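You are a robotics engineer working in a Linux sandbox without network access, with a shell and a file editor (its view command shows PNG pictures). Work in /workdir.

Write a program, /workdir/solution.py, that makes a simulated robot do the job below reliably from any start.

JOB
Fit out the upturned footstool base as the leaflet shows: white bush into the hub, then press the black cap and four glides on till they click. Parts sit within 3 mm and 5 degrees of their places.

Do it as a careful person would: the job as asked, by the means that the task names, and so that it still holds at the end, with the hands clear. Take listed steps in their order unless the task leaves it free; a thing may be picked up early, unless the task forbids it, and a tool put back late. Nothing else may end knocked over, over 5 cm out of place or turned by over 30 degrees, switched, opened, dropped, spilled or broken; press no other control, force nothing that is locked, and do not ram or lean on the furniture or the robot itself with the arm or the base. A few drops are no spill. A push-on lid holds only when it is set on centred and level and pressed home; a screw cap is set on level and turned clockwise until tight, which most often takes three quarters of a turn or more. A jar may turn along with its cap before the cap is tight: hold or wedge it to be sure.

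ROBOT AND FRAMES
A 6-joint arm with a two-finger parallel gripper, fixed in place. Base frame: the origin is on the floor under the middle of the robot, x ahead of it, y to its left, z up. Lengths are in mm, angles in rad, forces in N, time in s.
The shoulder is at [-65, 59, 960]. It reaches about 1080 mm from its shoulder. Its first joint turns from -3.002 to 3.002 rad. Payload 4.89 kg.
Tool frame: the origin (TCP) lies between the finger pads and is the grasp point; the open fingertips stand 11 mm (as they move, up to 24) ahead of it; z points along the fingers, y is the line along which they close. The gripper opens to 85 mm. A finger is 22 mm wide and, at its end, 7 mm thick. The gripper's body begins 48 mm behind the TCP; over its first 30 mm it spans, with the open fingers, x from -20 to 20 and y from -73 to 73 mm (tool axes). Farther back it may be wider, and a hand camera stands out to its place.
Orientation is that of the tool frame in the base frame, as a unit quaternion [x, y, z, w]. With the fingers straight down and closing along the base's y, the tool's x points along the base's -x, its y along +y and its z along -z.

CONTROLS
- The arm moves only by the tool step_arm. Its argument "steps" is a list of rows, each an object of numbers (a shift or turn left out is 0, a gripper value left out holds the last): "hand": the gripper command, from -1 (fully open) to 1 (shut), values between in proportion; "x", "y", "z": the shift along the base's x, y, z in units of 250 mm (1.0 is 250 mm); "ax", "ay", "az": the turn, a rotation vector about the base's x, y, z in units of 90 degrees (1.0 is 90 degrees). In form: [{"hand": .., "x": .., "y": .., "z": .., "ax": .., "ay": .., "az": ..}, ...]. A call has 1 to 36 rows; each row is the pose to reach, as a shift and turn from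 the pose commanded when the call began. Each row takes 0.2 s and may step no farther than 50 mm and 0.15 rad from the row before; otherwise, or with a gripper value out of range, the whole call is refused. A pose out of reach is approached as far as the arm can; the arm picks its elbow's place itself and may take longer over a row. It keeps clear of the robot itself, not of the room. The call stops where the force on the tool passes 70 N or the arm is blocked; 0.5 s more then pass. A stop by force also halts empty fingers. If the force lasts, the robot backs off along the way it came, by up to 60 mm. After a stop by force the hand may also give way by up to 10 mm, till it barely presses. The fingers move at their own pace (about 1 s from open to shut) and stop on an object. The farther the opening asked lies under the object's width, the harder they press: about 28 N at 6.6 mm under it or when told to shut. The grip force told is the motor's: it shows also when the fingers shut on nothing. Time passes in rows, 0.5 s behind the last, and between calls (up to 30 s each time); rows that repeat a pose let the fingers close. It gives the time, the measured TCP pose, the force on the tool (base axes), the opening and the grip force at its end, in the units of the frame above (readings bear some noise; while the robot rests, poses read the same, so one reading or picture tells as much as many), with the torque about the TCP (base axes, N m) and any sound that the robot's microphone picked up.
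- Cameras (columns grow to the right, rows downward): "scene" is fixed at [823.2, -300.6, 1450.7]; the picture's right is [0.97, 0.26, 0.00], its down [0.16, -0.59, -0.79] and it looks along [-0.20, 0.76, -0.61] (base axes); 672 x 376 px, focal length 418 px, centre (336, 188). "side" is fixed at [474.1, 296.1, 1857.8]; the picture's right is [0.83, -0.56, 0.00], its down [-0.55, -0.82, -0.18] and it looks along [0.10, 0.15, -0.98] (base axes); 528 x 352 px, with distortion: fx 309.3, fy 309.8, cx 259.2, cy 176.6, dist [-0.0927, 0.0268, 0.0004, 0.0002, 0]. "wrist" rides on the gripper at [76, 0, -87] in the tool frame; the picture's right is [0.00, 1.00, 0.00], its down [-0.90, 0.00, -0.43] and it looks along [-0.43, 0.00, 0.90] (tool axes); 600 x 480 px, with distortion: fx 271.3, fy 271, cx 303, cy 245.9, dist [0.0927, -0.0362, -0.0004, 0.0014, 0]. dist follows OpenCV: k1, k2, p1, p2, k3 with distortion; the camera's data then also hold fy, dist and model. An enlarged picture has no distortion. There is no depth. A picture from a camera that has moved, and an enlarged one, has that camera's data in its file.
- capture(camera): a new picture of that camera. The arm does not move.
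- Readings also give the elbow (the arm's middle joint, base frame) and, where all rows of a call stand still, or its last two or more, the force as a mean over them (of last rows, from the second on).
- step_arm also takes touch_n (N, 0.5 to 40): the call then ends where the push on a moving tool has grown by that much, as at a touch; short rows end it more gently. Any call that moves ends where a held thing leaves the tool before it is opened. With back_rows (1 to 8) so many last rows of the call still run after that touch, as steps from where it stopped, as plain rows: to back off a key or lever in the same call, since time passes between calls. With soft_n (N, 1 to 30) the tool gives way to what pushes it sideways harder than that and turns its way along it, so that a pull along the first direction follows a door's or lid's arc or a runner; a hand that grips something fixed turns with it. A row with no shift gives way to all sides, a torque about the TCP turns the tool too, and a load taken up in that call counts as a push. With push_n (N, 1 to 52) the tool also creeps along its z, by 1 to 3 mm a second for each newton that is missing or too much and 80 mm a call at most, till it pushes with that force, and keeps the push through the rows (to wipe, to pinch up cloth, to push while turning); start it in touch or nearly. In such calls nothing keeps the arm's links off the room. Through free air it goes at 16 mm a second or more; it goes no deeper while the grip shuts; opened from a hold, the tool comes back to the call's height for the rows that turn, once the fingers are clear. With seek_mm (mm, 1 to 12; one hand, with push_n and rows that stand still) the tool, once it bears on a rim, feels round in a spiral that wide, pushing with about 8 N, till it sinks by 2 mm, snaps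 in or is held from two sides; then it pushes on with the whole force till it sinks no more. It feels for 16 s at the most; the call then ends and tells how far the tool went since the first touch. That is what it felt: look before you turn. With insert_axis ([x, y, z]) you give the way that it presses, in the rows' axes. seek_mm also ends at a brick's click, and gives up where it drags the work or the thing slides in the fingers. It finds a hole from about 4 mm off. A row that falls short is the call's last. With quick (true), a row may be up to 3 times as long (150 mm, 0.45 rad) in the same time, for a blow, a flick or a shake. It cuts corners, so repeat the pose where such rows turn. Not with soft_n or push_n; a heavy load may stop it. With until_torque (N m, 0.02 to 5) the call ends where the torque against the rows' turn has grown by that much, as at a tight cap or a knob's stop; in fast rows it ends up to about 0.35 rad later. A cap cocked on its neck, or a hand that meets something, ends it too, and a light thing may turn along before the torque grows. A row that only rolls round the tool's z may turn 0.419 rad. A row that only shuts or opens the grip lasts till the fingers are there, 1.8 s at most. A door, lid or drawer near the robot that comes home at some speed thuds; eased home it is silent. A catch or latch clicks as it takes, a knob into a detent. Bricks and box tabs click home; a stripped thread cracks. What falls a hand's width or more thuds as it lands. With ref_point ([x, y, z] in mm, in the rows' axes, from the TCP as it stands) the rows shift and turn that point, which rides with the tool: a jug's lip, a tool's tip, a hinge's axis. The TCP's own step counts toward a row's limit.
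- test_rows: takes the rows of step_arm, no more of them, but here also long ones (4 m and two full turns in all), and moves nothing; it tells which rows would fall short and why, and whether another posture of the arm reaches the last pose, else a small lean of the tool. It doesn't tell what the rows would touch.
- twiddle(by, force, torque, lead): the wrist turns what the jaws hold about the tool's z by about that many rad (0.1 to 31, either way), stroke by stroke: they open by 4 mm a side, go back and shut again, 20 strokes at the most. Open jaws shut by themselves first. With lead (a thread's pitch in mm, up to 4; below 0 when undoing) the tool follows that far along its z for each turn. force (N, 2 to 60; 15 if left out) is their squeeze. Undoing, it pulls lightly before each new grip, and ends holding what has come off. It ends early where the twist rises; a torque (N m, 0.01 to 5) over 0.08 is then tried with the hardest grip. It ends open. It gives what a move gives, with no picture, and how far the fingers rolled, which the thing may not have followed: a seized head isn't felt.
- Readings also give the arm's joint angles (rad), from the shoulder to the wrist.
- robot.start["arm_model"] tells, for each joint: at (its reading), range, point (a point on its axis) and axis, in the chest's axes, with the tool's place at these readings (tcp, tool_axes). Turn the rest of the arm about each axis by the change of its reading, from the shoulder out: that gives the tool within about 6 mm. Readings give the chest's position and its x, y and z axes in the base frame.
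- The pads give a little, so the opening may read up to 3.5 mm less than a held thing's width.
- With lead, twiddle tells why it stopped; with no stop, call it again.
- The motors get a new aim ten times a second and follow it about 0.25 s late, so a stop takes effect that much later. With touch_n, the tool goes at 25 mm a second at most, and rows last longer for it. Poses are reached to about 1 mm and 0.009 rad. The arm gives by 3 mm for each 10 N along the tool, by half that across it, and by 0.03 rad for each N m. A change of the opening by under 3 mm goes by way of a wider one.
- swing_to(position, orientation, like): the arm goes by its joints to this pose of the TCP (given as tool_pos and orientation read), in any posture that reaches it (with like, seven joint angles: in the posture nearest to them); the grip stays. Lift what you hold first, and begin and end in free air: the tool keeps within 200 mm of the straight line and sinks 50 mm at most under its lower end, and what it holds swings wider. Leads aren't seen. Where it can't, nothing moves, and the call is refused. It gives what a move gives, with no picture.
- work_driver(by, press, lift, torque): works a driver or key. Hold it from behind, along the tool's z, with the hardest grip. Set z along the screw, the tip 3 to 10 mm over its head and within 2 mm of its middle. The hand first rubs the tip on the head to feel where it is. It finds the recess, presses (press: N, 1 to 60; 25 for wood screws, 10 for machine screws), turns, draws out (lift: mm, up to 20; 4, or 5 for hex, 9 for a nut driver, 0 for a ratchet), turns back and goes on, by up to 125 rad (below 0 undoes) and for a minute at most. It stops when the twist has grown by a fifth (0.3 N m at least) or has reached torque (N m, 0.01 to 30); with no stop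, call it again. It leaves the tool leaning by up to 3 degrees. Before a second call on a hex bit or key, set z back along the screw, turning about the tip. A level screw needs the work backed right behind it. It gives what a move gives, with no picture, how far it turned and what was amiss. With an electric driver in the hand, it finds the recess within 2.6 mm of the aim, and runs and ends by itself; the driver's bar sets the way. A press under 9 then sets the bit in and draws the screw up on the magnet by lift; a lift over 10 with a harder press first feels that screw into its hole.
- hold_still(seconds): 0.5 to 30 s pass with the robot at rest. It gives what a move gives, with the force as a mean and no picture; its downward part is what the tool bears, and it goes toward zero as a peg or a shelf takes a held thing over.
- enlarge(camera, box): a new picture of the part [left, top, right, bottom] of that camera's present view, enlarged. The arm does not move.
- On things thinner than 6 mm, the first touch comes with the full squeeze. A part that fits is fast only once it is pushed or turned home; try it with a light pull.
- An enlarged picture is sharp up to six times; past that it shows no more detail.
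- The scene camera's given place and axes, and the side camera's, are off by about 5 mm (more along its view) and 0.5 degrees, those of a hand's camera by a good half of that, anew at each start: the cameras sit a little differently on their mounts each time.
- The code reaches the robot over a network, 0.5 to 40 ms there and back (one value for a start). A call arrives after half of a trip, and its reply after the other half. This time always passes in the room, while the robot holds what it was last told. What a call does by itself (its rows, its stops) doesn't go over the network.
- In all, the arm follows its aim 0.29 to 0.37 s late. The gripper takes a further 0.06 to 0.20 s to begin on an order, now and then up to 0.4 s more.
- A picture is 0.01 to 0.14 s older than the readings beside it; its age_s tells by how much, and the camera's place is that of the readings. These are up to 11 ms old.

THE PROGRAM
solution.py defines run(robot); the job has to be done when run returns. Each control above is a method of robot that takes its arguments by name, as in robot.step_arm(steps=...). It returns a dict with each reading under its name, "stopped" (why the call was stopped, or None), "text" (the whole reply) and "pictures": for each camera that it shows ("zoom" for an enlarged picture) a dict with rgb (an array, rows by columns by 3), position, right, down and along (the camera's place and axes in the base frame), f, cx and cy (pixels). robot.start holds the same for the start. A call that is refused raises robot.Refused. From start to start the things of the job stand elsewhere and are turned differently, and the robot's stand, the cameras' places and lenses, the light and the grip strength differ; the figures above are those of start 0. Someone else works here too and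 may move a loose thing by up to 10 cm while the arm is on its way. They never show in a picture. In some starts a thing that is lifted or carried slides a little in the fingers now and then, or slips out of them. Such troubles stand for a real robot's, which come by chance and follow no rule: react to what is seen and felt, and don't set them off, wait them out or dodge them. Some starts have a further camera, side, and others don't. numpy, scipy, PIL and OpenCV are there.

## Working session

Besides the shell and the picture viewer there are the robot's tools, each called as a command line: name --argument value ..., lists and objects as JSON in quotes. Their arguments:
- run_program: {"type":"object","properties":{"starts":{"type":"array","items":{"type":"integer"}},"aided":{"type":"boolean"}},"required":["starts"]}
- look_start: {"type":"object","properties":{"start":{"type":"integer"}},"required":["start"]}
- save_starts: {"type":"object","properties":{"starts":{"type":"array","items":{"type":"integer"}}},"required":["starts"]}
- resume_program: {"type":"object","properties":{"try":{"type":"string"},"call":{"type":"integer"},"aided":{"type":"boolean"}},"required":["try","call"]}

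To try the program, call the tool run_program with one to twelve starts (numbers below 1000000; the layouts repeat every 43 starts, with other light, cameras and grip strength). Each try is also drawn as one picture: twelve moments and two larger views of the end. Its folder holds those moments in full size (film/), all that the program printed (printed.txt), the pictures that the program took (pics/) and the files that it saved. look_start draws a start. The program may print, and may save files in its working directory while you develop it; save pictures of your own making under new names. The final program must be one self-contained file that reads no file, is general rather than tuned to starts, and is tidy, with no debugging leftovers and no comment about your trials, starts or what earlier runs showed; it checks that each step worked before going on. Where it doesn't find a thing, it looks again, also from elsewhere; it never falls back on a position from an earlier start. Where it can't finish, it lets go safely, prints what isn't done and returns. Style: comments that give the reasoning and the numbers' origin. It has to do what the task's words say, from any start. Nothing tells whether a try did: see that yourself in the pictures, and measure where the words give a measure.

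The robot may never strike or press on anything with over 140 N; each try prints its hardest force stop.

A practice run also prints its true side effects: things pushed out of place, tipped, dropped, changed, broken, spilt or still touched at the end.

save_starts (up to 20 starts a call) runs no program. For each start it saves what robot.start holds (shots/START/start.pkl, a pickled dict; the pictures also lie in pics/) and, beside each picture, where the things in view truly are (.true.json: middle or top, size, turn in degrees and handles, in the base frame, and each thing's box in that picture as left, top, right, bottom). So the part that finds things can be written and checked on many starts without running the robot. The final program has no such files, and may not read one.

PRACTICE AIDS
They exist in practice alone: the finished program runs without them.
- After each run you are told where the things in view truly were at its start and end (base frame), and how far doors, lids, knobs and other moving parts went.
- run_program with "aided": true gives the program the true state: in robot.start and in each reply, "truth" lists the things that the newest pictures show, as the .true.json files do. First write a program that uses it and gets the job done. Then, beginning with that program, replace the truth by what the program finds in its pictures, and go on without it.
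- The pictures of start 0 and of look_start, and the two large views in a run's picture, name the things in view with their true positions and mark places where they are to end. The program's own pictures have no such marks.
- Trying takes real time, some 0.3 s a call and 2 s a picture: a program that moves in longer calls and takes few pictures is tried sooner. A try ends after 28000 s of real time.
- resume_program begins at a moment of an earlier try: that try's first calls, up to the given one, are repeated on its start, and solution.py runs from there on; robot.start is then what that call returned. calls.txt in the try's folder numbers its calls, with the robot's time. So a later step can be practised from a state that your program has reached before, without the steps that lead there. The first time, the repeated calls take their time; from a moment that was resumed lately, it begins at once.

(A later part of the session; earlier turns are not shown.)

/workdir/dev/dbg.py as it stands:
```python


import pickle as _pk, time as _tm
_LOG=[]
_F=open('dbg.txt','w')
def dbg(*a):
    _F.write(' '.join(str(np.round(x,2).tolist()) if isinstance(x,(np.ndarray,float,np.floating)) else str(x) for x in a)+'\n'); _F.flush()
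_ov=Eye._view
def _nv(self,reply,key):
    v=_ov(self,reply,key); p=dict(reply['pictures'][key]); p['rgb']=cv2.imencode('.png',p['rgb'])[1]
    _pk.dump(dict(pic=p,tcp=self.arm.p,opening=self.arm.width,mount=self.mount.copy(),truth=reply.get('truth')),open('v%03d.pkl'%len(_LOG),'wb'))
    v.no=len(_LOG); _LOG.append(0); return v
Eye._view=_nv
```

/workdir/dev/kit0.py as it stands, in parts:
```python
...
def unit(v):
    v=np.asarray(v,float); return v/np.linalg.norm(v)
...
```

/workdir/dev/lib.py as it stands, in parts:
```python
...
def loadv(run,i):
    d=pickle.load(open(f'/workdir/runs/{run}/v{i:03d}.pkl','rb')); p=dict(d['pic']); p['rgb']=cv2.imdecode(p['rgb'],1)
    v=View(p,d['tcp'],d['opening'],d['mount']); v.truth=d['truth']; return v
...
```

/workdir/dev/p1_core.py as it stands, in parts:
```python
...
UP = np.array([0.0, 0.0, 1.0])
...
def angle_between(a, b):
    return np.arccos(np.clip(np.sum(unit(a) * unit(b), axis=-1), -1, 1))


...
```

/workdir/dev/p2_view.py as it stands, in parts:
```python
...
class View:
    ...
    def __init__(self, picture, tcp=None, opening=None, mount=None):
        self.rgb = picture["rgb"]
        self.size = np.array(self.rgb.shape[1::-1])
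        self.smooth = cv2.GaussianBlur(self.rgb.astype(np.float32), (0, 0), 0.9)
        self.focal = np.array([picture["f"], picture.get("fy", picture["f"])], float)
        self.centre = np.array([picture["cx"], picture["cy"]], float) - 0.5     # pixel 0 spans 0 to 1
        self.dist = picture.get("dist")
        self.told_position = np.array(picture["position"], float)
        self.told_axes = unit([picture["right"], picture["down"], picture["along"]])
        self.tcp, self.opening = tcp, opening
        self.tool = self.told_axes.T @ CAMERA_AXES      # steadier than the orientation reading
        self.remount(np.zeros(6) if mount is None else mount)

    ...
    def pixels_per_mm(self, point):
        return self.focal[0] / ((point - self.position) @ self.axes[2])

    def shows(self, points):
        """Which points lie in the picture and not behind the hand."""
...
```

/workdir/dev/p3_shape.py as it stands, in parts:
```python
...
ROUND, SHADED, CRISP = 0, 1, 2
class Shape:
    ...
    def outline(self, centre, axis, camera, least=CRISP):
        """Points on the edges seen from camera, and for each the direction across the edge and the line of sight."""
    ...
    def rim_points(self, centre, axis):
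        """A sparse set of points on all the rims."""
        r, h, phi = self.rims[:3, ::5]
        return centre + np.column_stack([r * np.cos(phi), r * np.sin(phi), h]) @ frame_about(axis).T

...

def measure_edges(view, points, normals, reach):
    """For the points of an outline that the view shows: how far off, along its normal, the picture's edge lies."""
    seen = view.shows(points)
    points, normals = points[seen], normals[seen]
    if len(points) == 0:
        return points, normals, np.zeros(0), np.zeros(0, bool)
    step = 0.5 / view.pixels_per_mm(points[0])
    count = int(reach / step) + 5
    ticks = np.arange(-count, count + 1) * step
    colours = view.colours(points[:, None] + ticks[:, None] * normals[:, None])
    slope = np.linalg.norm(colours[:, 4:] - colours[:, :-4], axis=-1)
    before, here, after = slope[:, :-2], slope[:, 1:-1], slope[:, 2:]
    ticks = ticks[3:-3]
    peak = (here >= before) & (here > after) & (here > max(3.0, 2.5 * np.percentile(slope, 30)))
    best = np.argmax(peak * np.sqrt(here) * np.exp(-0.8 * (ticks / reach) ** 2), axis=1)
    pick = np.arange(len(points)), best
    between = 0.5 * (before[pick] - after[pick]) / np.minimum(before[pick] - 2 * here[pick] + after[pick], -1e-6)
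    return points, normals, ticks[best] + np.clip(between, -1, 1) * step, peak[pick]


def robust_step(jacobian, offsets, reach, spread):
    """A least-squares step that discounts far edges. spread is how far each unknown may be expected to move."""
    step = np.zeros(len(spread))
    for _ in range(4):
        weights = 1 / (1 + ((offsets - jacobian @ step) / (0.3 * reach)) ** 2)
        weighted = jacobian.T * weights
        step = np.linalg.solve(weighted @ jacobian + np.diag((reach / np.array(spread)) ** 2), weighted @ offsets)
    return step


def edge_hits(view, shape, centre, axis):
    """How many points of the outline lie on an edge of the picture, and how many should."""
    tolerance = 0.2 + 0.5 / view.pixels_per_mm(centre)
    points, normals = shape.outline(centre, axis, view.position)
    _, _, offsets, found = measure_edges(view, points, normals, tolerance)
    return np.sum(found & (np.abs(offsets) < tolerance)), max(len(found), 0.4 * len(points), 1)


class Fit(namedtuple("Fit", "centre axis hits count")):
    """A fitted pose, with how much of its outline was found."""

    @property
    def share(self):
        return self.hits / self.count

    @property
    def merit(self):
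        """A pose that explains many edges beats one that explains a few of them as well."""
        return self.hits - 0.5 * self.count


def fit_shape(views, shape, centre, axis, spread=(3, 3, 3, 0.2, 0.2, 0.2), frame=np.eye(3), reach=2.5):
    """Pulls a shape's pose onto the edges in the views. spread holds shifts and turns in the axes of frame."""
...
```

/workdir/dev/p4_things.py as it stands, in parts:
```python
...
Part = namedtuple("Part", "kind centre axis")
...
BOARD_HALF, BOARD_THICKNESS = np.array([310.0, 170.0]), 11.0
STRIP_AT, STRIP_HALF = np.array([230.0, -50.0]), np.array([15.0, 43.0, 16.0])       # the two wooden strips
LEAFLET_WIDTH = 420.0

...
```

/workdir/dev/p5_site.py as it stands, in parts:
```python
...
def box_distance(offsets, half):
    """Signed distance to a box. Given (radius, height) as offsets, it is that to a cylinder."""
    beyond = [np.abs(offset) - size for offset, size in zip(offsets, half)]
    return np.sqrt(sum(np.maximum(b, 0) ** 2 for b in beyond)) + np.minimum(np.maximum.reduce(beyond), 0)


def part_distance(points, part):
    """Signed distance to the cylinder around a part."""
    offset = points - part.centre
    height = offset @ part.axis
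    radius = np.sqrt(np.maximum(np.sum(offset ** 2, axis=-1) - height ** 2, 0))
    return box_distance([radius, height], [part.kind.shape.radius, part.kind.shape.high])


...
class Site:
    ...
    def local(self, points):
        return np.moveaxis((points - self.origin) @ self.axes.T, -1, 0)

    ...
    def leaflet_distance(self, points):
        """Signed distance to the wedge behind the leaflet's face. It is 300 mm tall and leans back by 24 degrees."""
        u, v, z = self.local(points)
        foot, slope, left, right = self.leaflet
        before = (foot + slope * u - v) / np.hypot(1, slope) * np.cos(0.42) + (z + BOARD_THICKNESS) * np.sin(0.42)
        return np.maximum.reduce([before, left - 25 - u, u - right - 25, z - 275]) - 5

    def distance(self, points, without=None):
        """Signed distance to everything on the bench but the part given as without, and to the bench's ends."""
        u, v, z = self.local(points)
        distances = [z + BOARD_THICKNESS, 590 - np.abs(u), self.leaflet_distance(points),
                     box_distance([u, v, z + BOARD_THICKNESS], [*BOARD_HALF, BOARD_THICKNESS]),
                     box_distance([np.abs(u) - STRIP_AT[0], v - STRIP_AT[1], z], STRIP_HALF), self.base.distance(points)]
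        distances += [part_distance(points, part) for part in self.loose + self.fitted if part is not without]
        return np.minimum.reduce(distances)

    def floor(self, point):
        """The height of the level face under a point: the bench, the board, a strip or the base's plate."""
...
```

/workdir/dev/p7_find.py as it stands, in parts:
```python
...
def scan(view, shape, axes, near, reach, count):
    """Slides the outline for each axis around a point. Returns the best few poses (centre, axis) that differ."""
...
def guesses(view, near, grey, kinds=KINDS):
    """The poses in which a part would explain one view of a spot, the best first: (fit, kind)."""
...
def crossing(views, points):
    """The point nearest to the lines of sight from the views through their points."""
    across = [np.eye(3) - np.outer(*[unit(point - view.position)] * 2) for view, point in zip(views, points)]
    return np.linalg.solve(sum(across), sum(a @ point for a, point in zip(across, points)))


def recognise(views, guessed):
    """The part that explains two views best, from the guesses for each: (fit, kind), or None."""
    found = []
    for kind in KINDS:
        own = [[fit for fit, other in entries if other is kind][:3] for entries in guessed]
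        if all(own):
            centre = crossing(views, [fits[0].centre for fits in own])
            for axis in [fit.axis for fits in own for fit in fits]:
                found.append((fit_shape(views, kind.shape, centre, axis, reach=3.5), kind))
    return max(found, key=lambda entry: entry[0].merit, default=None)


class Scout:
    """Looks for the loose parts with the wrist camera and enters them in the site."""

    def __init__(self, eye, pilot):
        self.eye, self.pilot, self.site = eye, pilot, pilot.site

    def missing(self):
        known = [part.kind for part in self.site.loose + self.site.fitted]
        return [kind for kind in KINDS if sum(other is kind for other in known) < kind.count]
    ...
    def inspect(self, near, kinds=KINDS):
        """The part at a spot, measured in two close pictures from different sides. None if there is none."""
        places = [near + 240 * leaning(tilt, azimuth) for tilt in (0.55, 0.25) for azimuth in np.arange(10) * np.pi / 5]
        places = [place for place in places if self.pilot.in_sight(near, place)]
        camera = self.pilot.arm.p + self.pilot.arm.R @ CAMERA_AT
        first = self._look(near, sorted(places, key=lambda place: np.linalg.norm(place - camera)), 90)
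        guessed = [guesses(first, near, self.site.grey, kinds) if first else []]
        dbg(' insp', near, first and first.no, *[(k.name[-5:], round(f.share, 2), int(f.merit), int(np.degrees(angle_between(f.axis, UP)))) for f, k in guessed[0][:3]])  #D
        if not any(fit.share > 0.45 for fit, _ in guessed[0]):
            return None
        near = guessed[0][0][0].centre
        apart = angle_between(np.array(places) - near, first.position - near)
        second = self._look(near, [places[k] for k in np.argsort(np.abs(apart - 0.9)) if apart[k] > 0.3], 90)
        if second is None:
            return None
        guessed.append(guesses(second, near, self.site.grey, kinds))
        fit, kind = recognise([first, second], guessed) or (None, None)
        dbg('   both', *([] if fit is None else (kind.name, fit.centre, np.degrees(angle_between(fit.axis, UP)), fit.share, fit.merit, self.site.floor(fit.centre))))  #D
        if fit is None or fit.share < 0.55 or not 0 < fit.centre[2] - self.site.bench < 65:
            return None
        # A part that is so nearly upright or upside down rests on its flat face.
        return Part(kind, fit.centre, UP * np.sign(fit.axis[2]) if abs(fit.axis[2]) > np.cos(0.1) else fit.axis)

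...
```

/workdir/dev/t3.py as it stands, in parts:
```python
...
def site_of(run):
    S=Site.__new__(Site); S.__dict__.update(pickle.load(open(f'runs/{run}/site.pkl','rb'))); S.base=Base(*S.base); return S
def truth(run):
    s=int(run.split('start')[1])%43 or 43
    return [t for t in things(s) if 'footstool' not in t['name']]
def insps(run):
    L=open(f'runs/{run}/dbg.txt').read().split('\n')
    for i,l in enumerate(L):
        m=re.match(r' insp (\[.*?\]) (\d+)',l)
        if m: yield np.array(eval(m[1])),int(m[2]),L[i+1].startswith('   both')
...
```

View /workdir/pics/a.png

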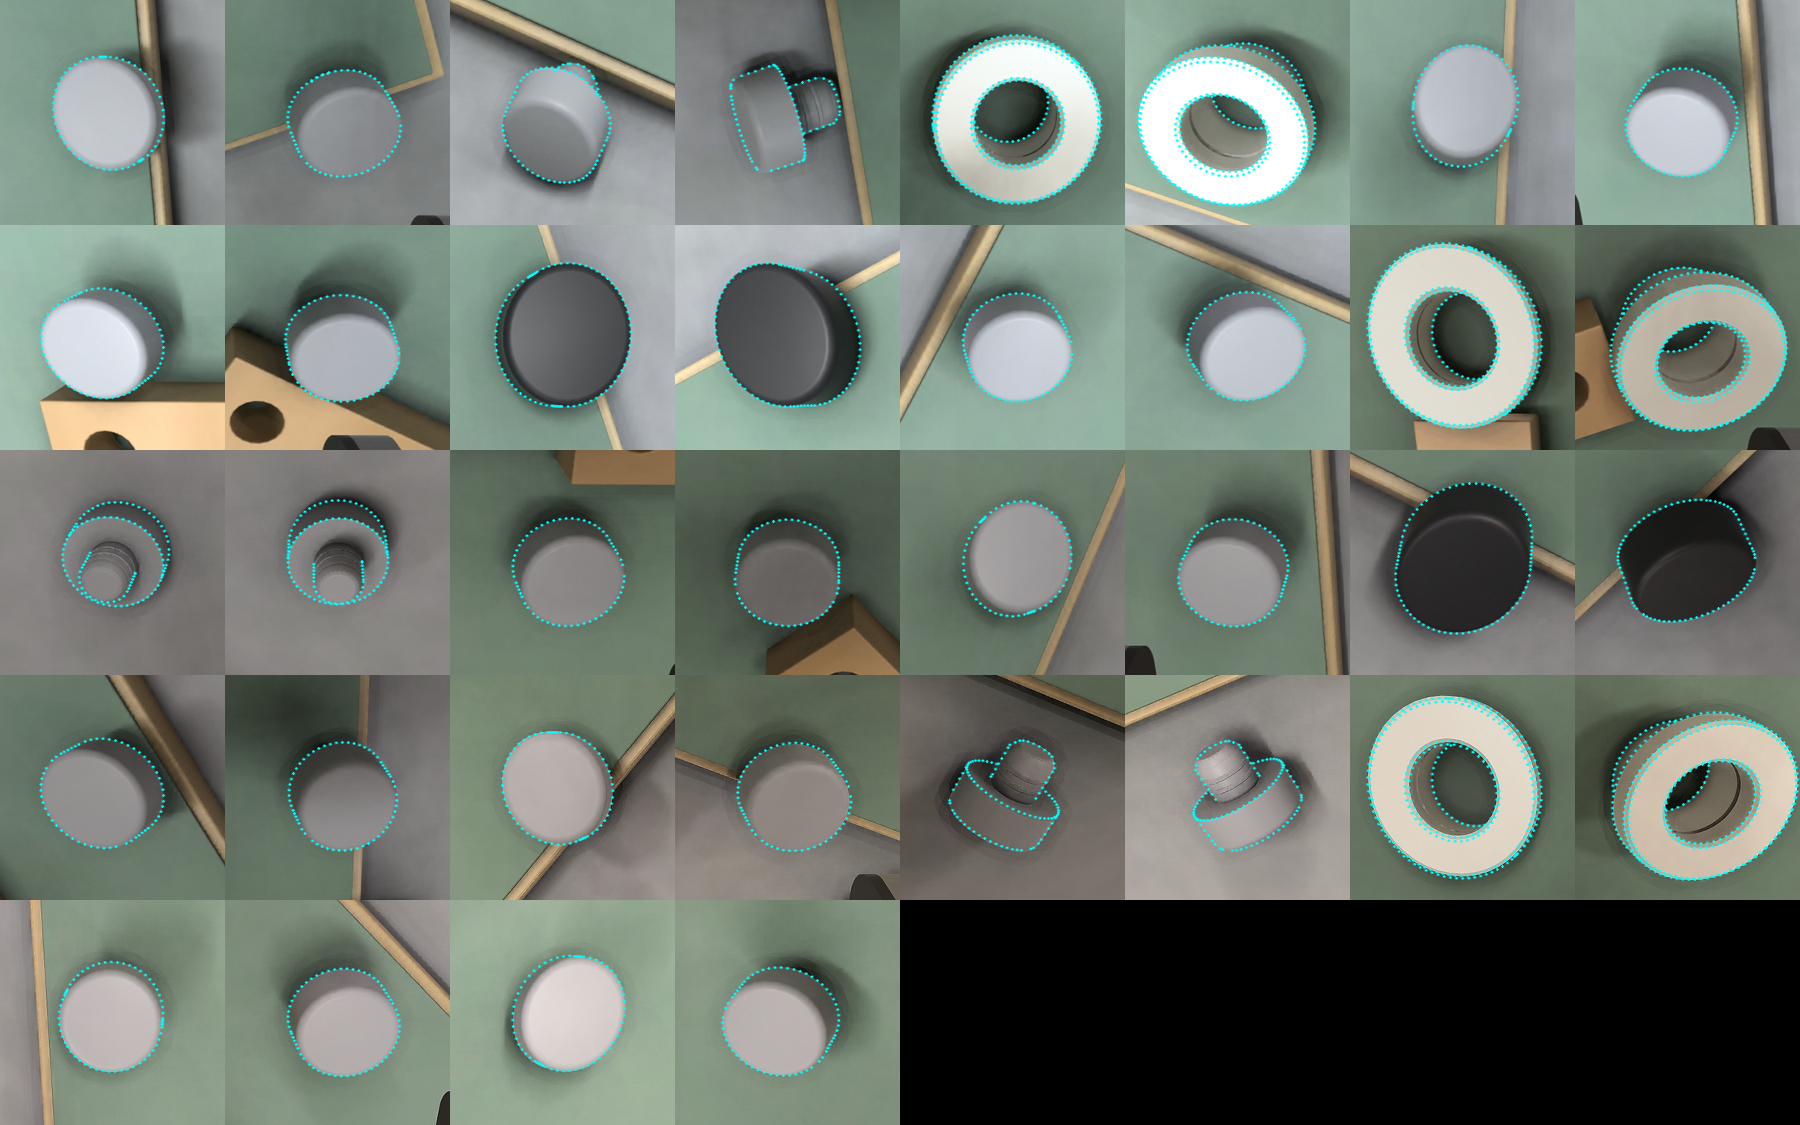

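```bash
cd /workdir/dev; python3 - <<'E'
s=open('p3_shape.py').read()
i=s.index('def measure_edges'); j=s.index('def robust_step')
s=s[:i]+'''def measure_edges(view, points, normals, reach):
    """For the points of an outline that the view shows: how far off, along its normal, the picture's edge lies.

    Returns those points, their normals, the offsets and whether an edge was found within reach at all.
    """
    seen = view.shows(points)
    points, normals = points[seen], normals[seen]
    if len(points) == 0:
        return points, normals, np.zeros(0), np.zeros(0, bool)
    step = 0.5 / view.pixels_per_mm(points[0])
    count = int(reach / step) + 4
    ticks = np.arange(-count, count + 1) * step
    probes = points[:, None] + ticks[:, None] * normals[:, None]
    colours = view.colours(probes)
    slope = np.linalg.norm(colours[:, 4:] - colours[:, :-4], axis=-1)
    # An edge that crosses the outline also changes the colour along it, and does not count.
    along = 2 * step * unit(np.cross(normals, points - view.position))[:, None]
    drift = np.linalg.norm(view.colours(probes[:, 3:-3] + along) - view.colours(probes[:, 3:-3] - along), axis=-1)
    before, here, after = slope[:, :-2], slope[:, 1:-1], slope[:, 2:]
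    ticks = ticks[3:-3]
    peak = (here >= before) & (here > after) & (here > 1.0 + 2.5 * view.grain) & (drift < 0.45 * here)
    best = np.argmax(peak * np.sqrt(here) * np.exp(-0.8 * (ticks / reach) ** 2), axis=1)
    pick = np.arange(len(points)), best
    between = 0.5 * (before[pick] - after[pick]) / np.minimum(before[pick] - 2 * here[pick] + after[pick], -1e-6)
    return points, normals, ticks[best] + np.clip(between, -1, 1) * step, peak[pick]


'''+s[j:]
i=s.index('def edge_hits'); j=s.index('class Fit')
s=s[:i]+'''def edge_hits(view, shape, centre, axis):
    """How many points of the outline lie on an edge of the picture, and how many should."""
    points, normals = shape.outline(centre, axis, view.position, SHADED)
    found = measure_edges(view, points, normals, 0.35 + 0.5 / view.pixels_per_mm(centre))[3]
    return found.sum(), max(len(found), 0.4 * len(points), 1)


'''+s[j:]
open('p3_shape.py','w').write(s)
s=open('p2_view.py').read()
s=s.replace('''        self.focal =''','''        self.grain = np.median(np.linalg.norm(self.smooth[::3, 2:] - self.smooth[::3, :-2], axis=-1))   # over 2 px
        self.focal =''')
open('p2_view.py','w').write(s)
s=open('p5_site.py').read()
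i=s.index('    def distance(self, points, without=None)')
s=s[:i]+'''    def ground_distance(self, points):
        """Signed distance to what a part can rest on: the bench, the board, its strips and the base."""
        u, v, z = self.local(points)
        return np.minimum.reduce([
            z + BOARD_THICKNESS, box_distance([u, v, z + BOARD_THICKNESS], [*BOARD_HALF, BOARD_THICKNESS]),
            box_distance([np.abs(u) - STRIP_AT[0], v - STRIP_AT[1], z], STRIP_HALF), self.base.distance(points)])

    def distance(self, points, without=None):
        """Signed distance to everything but the part given as without. A wall and a shelf flank the bench."""
        distances = [self.ground_distance(points), self.leaflet_distance(points), BENCH_HALF - np.abs(self.local(points)[0])]
        distances += [part_distance(points, part) for part in self.loose + self.fitted if part is not without]
        return np.minimum.reduce(distances)

    def gap(self, part):
        """How far a part in this pose would float over the ground, or sink into it if negative."""
        return self.ground_distance(part.kind.shape.rim_points(part.centre, part.axis)).min()
'''
open('p5_site.py','w').write(s)
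s=open('p4_things.py').read()
s=s.replace("LEAFLET_WIDTH = 420.0","LEAFLET_WIDTH, BENCH_HALF = 420.0, 590.0")
open('p4_things.py','w').write(s)
s=open('p7_find.py').read()
i=s.index('def recognise'); j=s.index('class Scout')
s=s[:i]+'''def recognise(views, guessed, site):
    """The part that explains two views best and rests on something, from the guesses for each: (fit, kind) or None."""
    found = []
    for view, other, entries in zip(views, views[::-1], guessed):
        for fit, kind in [entry for entry in entries if entry[0].share > 0.35][:6]:
            for centre, _ in scan(other, kind.shape, [fit.axis], fit.centre, 20, 1):
                both = fit_shape(views, kind.shape, crossing([view, other], [fit.centre, centre]), fit.axis)
                if abs(site.gap(Part(kind, both.centre, both.axis))) < 4:
                    found.append((both, kind))
    return max(found, key=lambda entry: entry[0].merit, default=None)


'''+s[j:]
s=s.replace("recognise([first, second], guessed)","recognise([first, second], guessed, self.site)").replace(", self.site.floor(fit.centre))))  #D",")))  #D").replace(" or not 0 < fit.centre[2] - self.site.bench < 65","")
open('p7_find.py','w').write(s)
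E
cat > t4.py <<'E'
from t3 import *
for run in sys.argv[1:]:
    T=truth(run); C=np.array([t['centre'] for t in T]); S=site_of(run); fa1=[];fa2=[]; t0=time.time(); n=0
    for near,no,both in insps(run):
        d=np.linalg.norm(C[:,:2]-near[:2],axis=1); t=T[d.argmin()]
        if not both or (n>35 and d.min()>13): continue
        n+=1
        V=[loadv(run,no),loadv(run,no+1)]; G=[guesses(v,near,S.grey) for v in V]; r=recognise(V,G,S); s1=max([g[0].share for g in G[0]],default=0)
        if d.min()<13: print('  ',t['name'][-5:],t['tilt'],'%.2f'%s1,*([] if not r else [r[1].name[-5:],r[0].centre-t['centre'],round(np.degrees(angle_between(r[0].axis,UP))),'%.2f'%r[0].share]),'grain %.1f'%V[0].grain)
        elif d.min()>30: fa1.append(round(float(s1),2)); fa2.append(round(float(r[0].share),2) if r else 0)
    print(run,len(fa1),sorted(fa1)[-8:],sorted(fa2)[-8:],round((time.time()-t0)/n,1))
E
(python3 t4.py 011_start6 > /tmp/o1 & python3 t4.py 011_start37 011_start42 >/tmp/o2; wait; cat /tmp/o1 /tmp/o2)
```

```text
   glide 0 0.88 glide [ 1.15 -0.75  0.34] 5 0.88 grain 0.8
   glide 57 0.87 glide [0.1  0.07 0.02] 58 0.71 grain 0.8
    bush 0 0.96  bush [ 1.02 -0.15  0.14] 0 0.93 grain 0.8
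   glide 0 1.00 glide [ 0.3  -0.06  0.15] 3 0.90 grain 0.8
   glide 0 1.00 glide [ 1.06 -0.48  0.28] 0 0.96 grain 0.7
   t cap 0 0.97 k cap [ 0.2  -0.92 -0.17] 0 0.84 grain 0.8
   glide 0 0.94 glide [ 0.46 -0.02  0.19] 2 0.93 grain 0.8
011_start6 29 [0.56, 0.57, 0.58, 0.58, 0.59, 0.59, 0.61, 0.67] [0, 0, 0, 0.19, 0.27, 0.32, 0.35, 0.42] 2.3
    bush 0 0.98  bush [ 0.24 -0.35  0.88] 0 0.96 grain 0.8
   glide 180 0.95 glide [0.33 0.02 0.25] 180 0.90 grain 0.7
   glide 0 0.98 glide [ 0.18 -0.47  1.44] 1 0.97 grain 0.7
   glide 0 1.00 glide [ 0.08 -0.24  1.3 ] 2 0.97 grain 0.7
   t cap 35 0.97 k cap [0.55 0.01 0.86] 34 0.94 grain 0.8
   glide 0 0.99 glide [0.03 0.35 1.09] 1 0.93 grain 0.8
011_start37 16 [0.54, 0.55, 0.56, 0.57, 0.57, 0.63, 0.66, 0.7] [0, 0, 0, 0, 0, 0.35, 0.35, 0.47] 2.4
   glide 0 0.99 glide [-0.02 -0.66 -0.12] 1 0.94 grain 0.8
   glide 95 0.66 glide [ 0.6   3.82 -2.3 ] 54 0.52 grain 0.7
    bush 0 0.99  bush [ 0.1  -0.5  -0.37] 0 0.99 grain 0.7
   glide 0 1.00 glide [ 0.55 -0.67  0.29] 1 0.97 grain 0.9
   glide 0 0.97 glide [ 0.62 -0.2   0.38] 3 0.95 grain 0.7
011_start42 23 [0.56, 0.57, 0.58, 0.59, 0.64, 0.66, 0.67, 0.77] [0.34, 0.35, 0.37, 0.38, 0.4, 0.4, 0.43, 0.45] 2.6
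```

```bash
cd /workdir; ls; ls dev; wc -l dev/*.py; cat dev/build.sh
```

```text
dev
mont.py
pics
runs
shots
solution.py
start0
tl.py
ba.py
build.sh
collect.py
dbg.py
dims.py
dims2.py
kit0.py
lib.py
m1.py
meas.py
old_p4_tail.py
p1_core.py
p2_view.py
p3_shape.py
p4_things.py
p5_site.py
p6_motion.py
p7_find.py
t1.py
t2.py
t3.py
t4.py
   30 dev/ba.py
   24 dev/collect.py
   13 dev/dbg.py
   21 dev/dims.py
   46 dev/dims2.py
   39 dev/kit0.py
   17 dev/lib.py
   31 dev/m1.py
   19 dev/meas.py
   90 dev/old_p4_tail.py
  213 dev/p1_core.py
   89 dev/p2_view.py
  198 dev/p3_shape.py
   50 dev/p4_things.py
  156 dev/p5_site.py
  153 dev/p6_motion.py
  159 dev/p7_find.py
   20 dev/t1.py
   14 dev/t2.py
   37 dev/t3.py
   11 dev/t4.py
 1430 total
#!/bin/bash
# build.sh [extra.py]  -> dev build;  build.sh final -> clean build
cd /workdir/dev
if [ "$1" == final ]; then cat p[0-9]_*.py | grep -v '#D$' > ../solution.py
else cat p[0-9]_*.py dbg.py $1 > ../solution.py; fi
python3 -m py_compile ../solution.py; rm -rf ../__pycache__
```

```bash
cd /workdir/dev; cat p1_core.py p2_view.py
```

```text
"""Fit out the upturned footstool base: bush into the hub, cap onto the post, four glides into the ring.

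Every part and every seat is a solid of revolution with crisp rims, so all of them are found the same way: the
outline of a known profile is matched to the edges in enlarged pictures of the wrist camera. The base serves as the
target that calibrates that camera. A part that does not stand upright is turned in steps, by gripping it with the
hand leaning one way and setting it down with the hand leaning the other way.

Lengths are in mm and angles in rad. Sizes of the parts and the base were measured in calibrated pictures; those of
the hand come from the robot's description.
"""
from collections import namedtuple
from functools import lru_cache

import cv2
import numpy as np
from scipy import ndimage, optimize
from scipy.spatial.transform import Rotation

UP = np.array([0.0, 0.0, 1.0])


class Trouble(Exception):
    """A step did not work out, and the job cannot go on from here."""


def unit(v):
    v = np.asarray(v, float)
    return v / np.maximum(np.linalg.norm(v, axis=-1, keepdims=True), 1e-9)


def turn(rotvec):
    return Rotation.from_rotvec(rotvec).as_matrix()


def angle_between(a, b):
    return np.arccos(np.clip(np.sum(unit(a) * unit(b), axis=-1), -1, 1))


def heading(azimuth):
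    return np.array([np.cos(azimuth), np.sin(azimuth), 0.0])


def leaning(tilt, azimuth):
    """The unit vector that leans from straight up by tilt, toward azimuth."""
    return UP * np.cos(tilt) + heading(azimuth) * np.sin(tilt)


def frame_about(axis):
    """A rotation matrix whose third column is axis."""
    side = unit(np.cross([0.0, 1.0, 0.0] if abs(axis[1]) < 0.9 else [1.0, 0.0, 0.0], axis))
    return np.column_stack([side, np.cross(axis, side), axis])


def attitude(camera_side, pointing=-UP):
    """The tool's axes when the fingers point along pointing and the camera (tool x) is toward camera_side."""
    y = unit(np.cross(pointing, camera_side))
    return np.column_stack([np.cross(y, pointing), y, pointing])


# ------------------------------------------------------------------------------------------------------------ the arm

CAMERA_AT = np.array([76.3, 0.0, -86.5])                     # the wrist camera in the tool frame
CAMERA_AXES = np.array([[0, 1, 0], [-0.9026, 0, -0.4305], [-0.4305, 0, 0.9026]])    # its right, down and along
FULL_OPENING = 85.0
PAD_HALF_WIDTH = 11.0


def fingertip(opening):
    """How far the fingertips stand ahead of the TCP: each rides on a 57 mm link, from 24 (shut) to 11 (open)."""
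    return 24.0 - 57.0 + np.sqrt(57.0 ** 2 - (opening / 2 - 5.0) ** 2)


def finger_boxes(opening):
    """The pads, their backings, the links and the palm, as (lowest corner, highest corner) in the tool frame."""
    y, z = opening / 2, fingertip(opening)
    one_side = [((-11, y, z - 38), (11, y + 7, z)), ((-9, y + 7, z - 38), (9, y + 15, z - 5)),
                ((-15, y, z - 55), (15, y + 24, z - 34)), ((-20, 0, -78), (20, max(y + 31, 63), z - 62))]
    boxes = np.array(one_side, float)
    return np.concatenate([boxes, np.sort(boxes * [1, -1, 1], axis=1)])


class Arm:
    """Moves the tool along checked straight lines and keeps track of the pose that is commanded."""

    ROW_SHIFT, ROW_TURN = 40.0, 0.13      # a little under what a row may step (50 mm, 0.15 rad)

    def __init__(self, robot):
        self.robot = robot
        self.opening = FULL_OPENING       # the opening that is asked for
        self.settled, self.clicks = True, 0
        self._read(robot.start)
        self.aim_p, self.aim_R = self.p, self.R
        model = robot.start["arm_model"]
        at, axes = np.array(model["point"]), np.array(model["axis"])
        self.root = at[0] + robot.start["chest position"]
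        self.offset = (at[5] - at[0]) @ axes[1]                    # of the wrist, sideways from the arm's plane
        self.wrist_link = abs((at[6] - at[5]) @ axes[5])
        self.hand_length = (model["tcp"] - at[5]) @ axes[6]
        self.upper_arm, self.forearm = (np.linalg.norm(np.cross(at[b] - at[a], axes[1])) for a, b in ((1, 3), (3, 4)))
        self.roll_limit = model["range"][6][1] - 0.12

    def _read(self, reply):
        self.reply = reply
        self.p = np.array(reply["tool_pos"], float)
        self.R = Rotation.from_quat(reply["orientation"]).as_matrix()
        self.width = reply["grip_width"]
        self.force = np.array(reply.get("mean force", reply["force"]), float)
        self.clicks += "snap" in reply["text"] or "click" in reply["text"]

    def _wrist(self, p, pointing):
        """The wrist's centre, the shoulder's axis and the direction of the link that ends at the wrist's centre."""
        centre = p - self.hand_length * pointing
        out = centre - self.root
        swing = np.arctan2(out[1], out[0]) - np.arcsin(min(1.0, self.offset / np.hypot(out[0], out[1])))
        across = heading(swing + np.pi / 2)
        return centre, across, unit(np.cross(pointing, across))

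    def roll(self, p, R):
        """The last joint's angle in this pose; it is 0 with the camera toward the robot."""
        link = self._wrist(p, R[:, 2])[2]
        return np.arctan2(link @ R[:, 1], -link @ R[:, 0])

    def rolled(self, p, pointing, roll):
        return attitude(turn(pointing * roll) @ -self._wrist(p, pointing)[2], pointing)

    def slack(self, p, R):
        """How much farther the arm could stretch in this pose."""
        centre, across, link = self._wrist(p, R[:, 2])
        return self.upper_arm + self.forearm - np.linalg.norm(
            centre - self.wrist_link * link - self.offset * across - self.root)

    def reaches(self, p, R):
        """Whether the pose can be taken with the elbow still bent and the last joint off its stops."""
        return 10 < self.slack(p, R) < 520 and abs(self.roll(p, R)) < self.roll_limit

    def link_balls(self, p, R):
        """Balls (x, y, z, radius) around the wrist's housings and the lower half of the forearm."""
        centre, across, link = self._wrist(p, R[:, 2])
        knuckle = centre - self.wrist_link * link
        end = knuckle - self.offset * across
        span = min(np.linalg.norm(end - self.root), self.upper_arm + self.forearm - 1)
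        bend = np.arccos((span ** 2 + self.forearm ** 2 - self.upper_arm ** 2) / (2 * span * self.forearm))
        back = turn(across * bend) @ unit(self.root - end)
        spots = [centre - 20 * R[:, 2], centre + 45 * R[:, 2], (centre + knuckle) / 2, knuckle - 15 * link,
                 (knuckle + end) / 2, end - 15 * across, end + 70 * back, end + 140 * back, end + 210 * back]
        return np.column_stack([spots, [62, 50, 50, 62, 50, 62, 48, 48, 48]])

    def line(self, p, R, start=None, shift=ROW_SHIFT):
        """The poses on the straight way to (p, R). The last joint turns evenly, so it never crosses its stop."""
        p0, R0 = start or (self.aim_p, self.aim_R)
        roll0, roll1 = self.roll(p0, R0), self.roll(p, R)
        count = max(1, int(np.ceil(np.linalg.norm(p - p0) / shift)))
        while True:
            poses = [(p0, R0)]
            for t in np.arange(1, count + 1) / count:
                at = p0 + t * (p - p0)
                poses.append((at, self.rolled(at, unit(R0[:, 2] + t * (R[:, 2] - R0[:, 2])), roll0 + t * (roll1 - roll0))))
            steepest = max(Rotation.from_matrix(b[1] @ a[1].T).magnitude() for a, b in zip(poses, poses[1:]))
            if steepest <= self.ROW_TURN:
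                return poses[1:]
            count = max(count + 1, int(count * steepest / self.ROW_TURN))

    def _step(self, poses, **options):
        """One call of step_arm. Returns whether it ran to its end."""
        rows = []
        for p, R in poses:
            shift = (p - self.aim_p) / 250
            spin = Rotation.from_matrix(R @ self.aim_R.T).as_rotvec() / (np.pi / 2)
            values = [1 - 2 * self.opening / FULL_OPENING, *shift, *spin]
            rows.append(dict(zip(("hand", "x", "y", "z", "ax", "ay", "az"), map(float, values))))
        self._read(self.robot.step_arm(steps=rows, **options))
        self.settled = False
        if self.reply["stopped"] is None and not {"push_n", "soft_n"} & set(options):
            self.aim_p, self.aim_R = poses[-1]
            return True
        # A stopped or yielding call leaves the command where the tool is.
        self.aim_p = self.p
        self.aim_R = min((R for _, R in poses), key=lambda R: np.linalg.norm(R - self.R))
        if np.linalg.norm(self.aim_R - self.R) > 0.03:
            self.aim_R = self.R
        return self.reply["stopped"] is None

    def follow(self, poses, **options):
        """Runs through the poses, 20 rows a call so that no call turns by 180 degrees. False if it was stopped."""
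        return all(self._step(poses[i:i + 20], **options) for i in range(0, len(poses), 20))

    def move(self, p, R=None, shift=ROW_SHIFT, **options):
        return self.follow(self.line(np.asarray(p, float), self.aim_R if R is None else R, shift=shift), **options)

    def trim(self, p, R=None):
        """Moves to p in free air and corrects by the reading, since one move only lands within about 1 mm."""
        if not self.move(p, R):
            return False
        for _ in range(3):
            error = self.p - p
            if np.linalg.norm(error) < 0.7:
                break
            self.aim_p = self.aim_p + 0.7 * error
            self.move(p)
        return True

    def rest(self, rows=2, **options):
        return self._step([(self.aim_p, self.aim_R)] * rows, **options)

    def settle(self):
        """Lets the last of a move die away, since a picture is a little older than the readings beside it."""
        if not self.settled:
            self._read(self.robot.hold_still(seconds=0.5))
            self.settled = True

    def grip(self, opening):
        self.opening = float(np.clip(opening, 0, FULL_OPENING))
        return self.rest()


# ----------------------------------------------------------------------------------------------------------- pictures

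class View:
    """A picture with its camera's pose. A view of the wrist camera also knows where the fingers are."""

    def __init__(self, picture, tcp=None, opening=None, mount=None):
        self.rgb = picture["rgb"]
        self.size = np.array(self.rgb.shape[1::-1])
        self.smooth = cv2.GaussianBlur(self.rgb.astype(np.float32), (0, 0), 0.9)
        self.grain = np.median(np.linalg.norm(self.smooth[::3, 2:] - self.smooth[::3, :-2], axis=-1))   # over 2 px
        self.focal = np.array([picture["f"], picture.get("fy", picture["f"])], float)
        self.centre = np.array([picture["cx"], picture["cy"]], float) - 0.5     # pixel 0 spans 0 to 1
        self.dist = picture.get("dist")
        self.told_position = np.array(picture["position"], float)
        self.told_axes = unit([picture["right"], picture["down"], picture["along"]])
        self.tcp, self.opening = tcp, opening
        self.tool = self.told_axes.T @ CAMERA_AXES      # steadier than the orientation reading
        self.remount(np.zeros(6) if mount is None else mount)

    def remount(self, mount):
        """Applies the mounting error: a shift and a rotation vector, in the camera's axes."""
        self.position = self.told_position + mount[:3] @ self.told_axes
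        self.axes = turn(mount[3:]).T @ self.told_axes

    def project(self, points):
        local = (points - self.position) @ self.axes.T
        xy = local[..., :2] / np.maximum(local[..., 2:], 1.0)
        if self.dist is not None:
            r2 = np.minimum(np.sum(xy ** 2, axis=-1, keepdims=True), 2.5)
            xy = xy * (1 + self.dist[0] * r2 + self.dist[1] * r2 ** 2)
        return xy * self.focal + self.centre

    def pixels_per_mm(self, point):
        return self.focal[0] / ((point - self.position) @ self.axes[2])

    def shows(self, points):
        """Which points lie in the picture and not behind the hand."""
        uv = self.project(points)
        seen = np.all((uv > 2) & (uv < self.size - 3), axis=-1)
        if self.tcp is not None:
            eye = ((self.position - self.tcp) @ self.tool).astype(np.float32)
            ray = ((points - self.position) @ self.tool).astype(np.float32)
            ray[np.abs(ray) < 1e-6] = 1e-6
            for low, high in finger_boxes(self.opening).astype(np.float32):
                a, b = (low - 0.5 - eye) / ray, (high + 0.5 - eye) / ray
                enter, leave = np.minimum(a, b).max(axis=-1), np.maximum(a, b).min(axis=-1)
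                seen &= ~((enter < leave) & (enter < 1) & (leave > 0))
        return seen

    def colours(self, points):
        uv = self.project(points).astype(np.float32).reshape(-1, points.shape[-2], 2)
        out = cv2.remap(self.smooth, uv[..., 0], uv[..., 1], cv2.INTER_LINEAR, borderMode=cv2.BORDER_REPLICATE)
        return out.reshape(points.shape)


def level_grid(centre, half, step):
    """Points on the level plane through centre; rows run along y and columns along x."""
    ticks = np.arange(-half, half, step)
    x, y = np.meshgrid(ticks, ticks)
    return np.stack([x, y, np.zeros_like(x)], axis=-1) + np.asarray(centre, float)


class Eye:
    """The wrist camera, with its mounting error once that is known."""

    def __init__(self, arm):
        self.arm = arm
        self.mount = np.zeros(6)
        self.lens = arm.robot.start["pictures"]["wrist"]

    def whole(self):
        self.arm.settle()
        return self._view(self.arm.robot.capture(camera="wrist"), "wrist")

    def close(self, point, span):
        """An enlarged picture of span mm around point."""
        self.arm.settle()
        local = CAMERA_AXES @ ((point - self.arm.p) @ self.arm.R - CAMERA_AT)
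        size = np.array(self.lens["rgb"].shape[1::-1])
        middle = local[:2] / local[2] * self.lens["f"] + [self.lens["cx"], self.lens["cy"]]
        half = size / 2 * np.clip(self.lens["f"] * span / local[2] / size[1], 1 / 6, 1)    # sharp up to six times
        middle = np.clip(middle, half, size - half)
        box = [int(round(v)) for v in (*(middle - half), *(middle + half))]
        return self._view(self.arm.robot.enlarge(camera="wrist", box=box), "zoom")

    def _view(self, reply, key):
        return View(reply["pictures"][key], self.arm.p, self.arm.width, self.mount)
```

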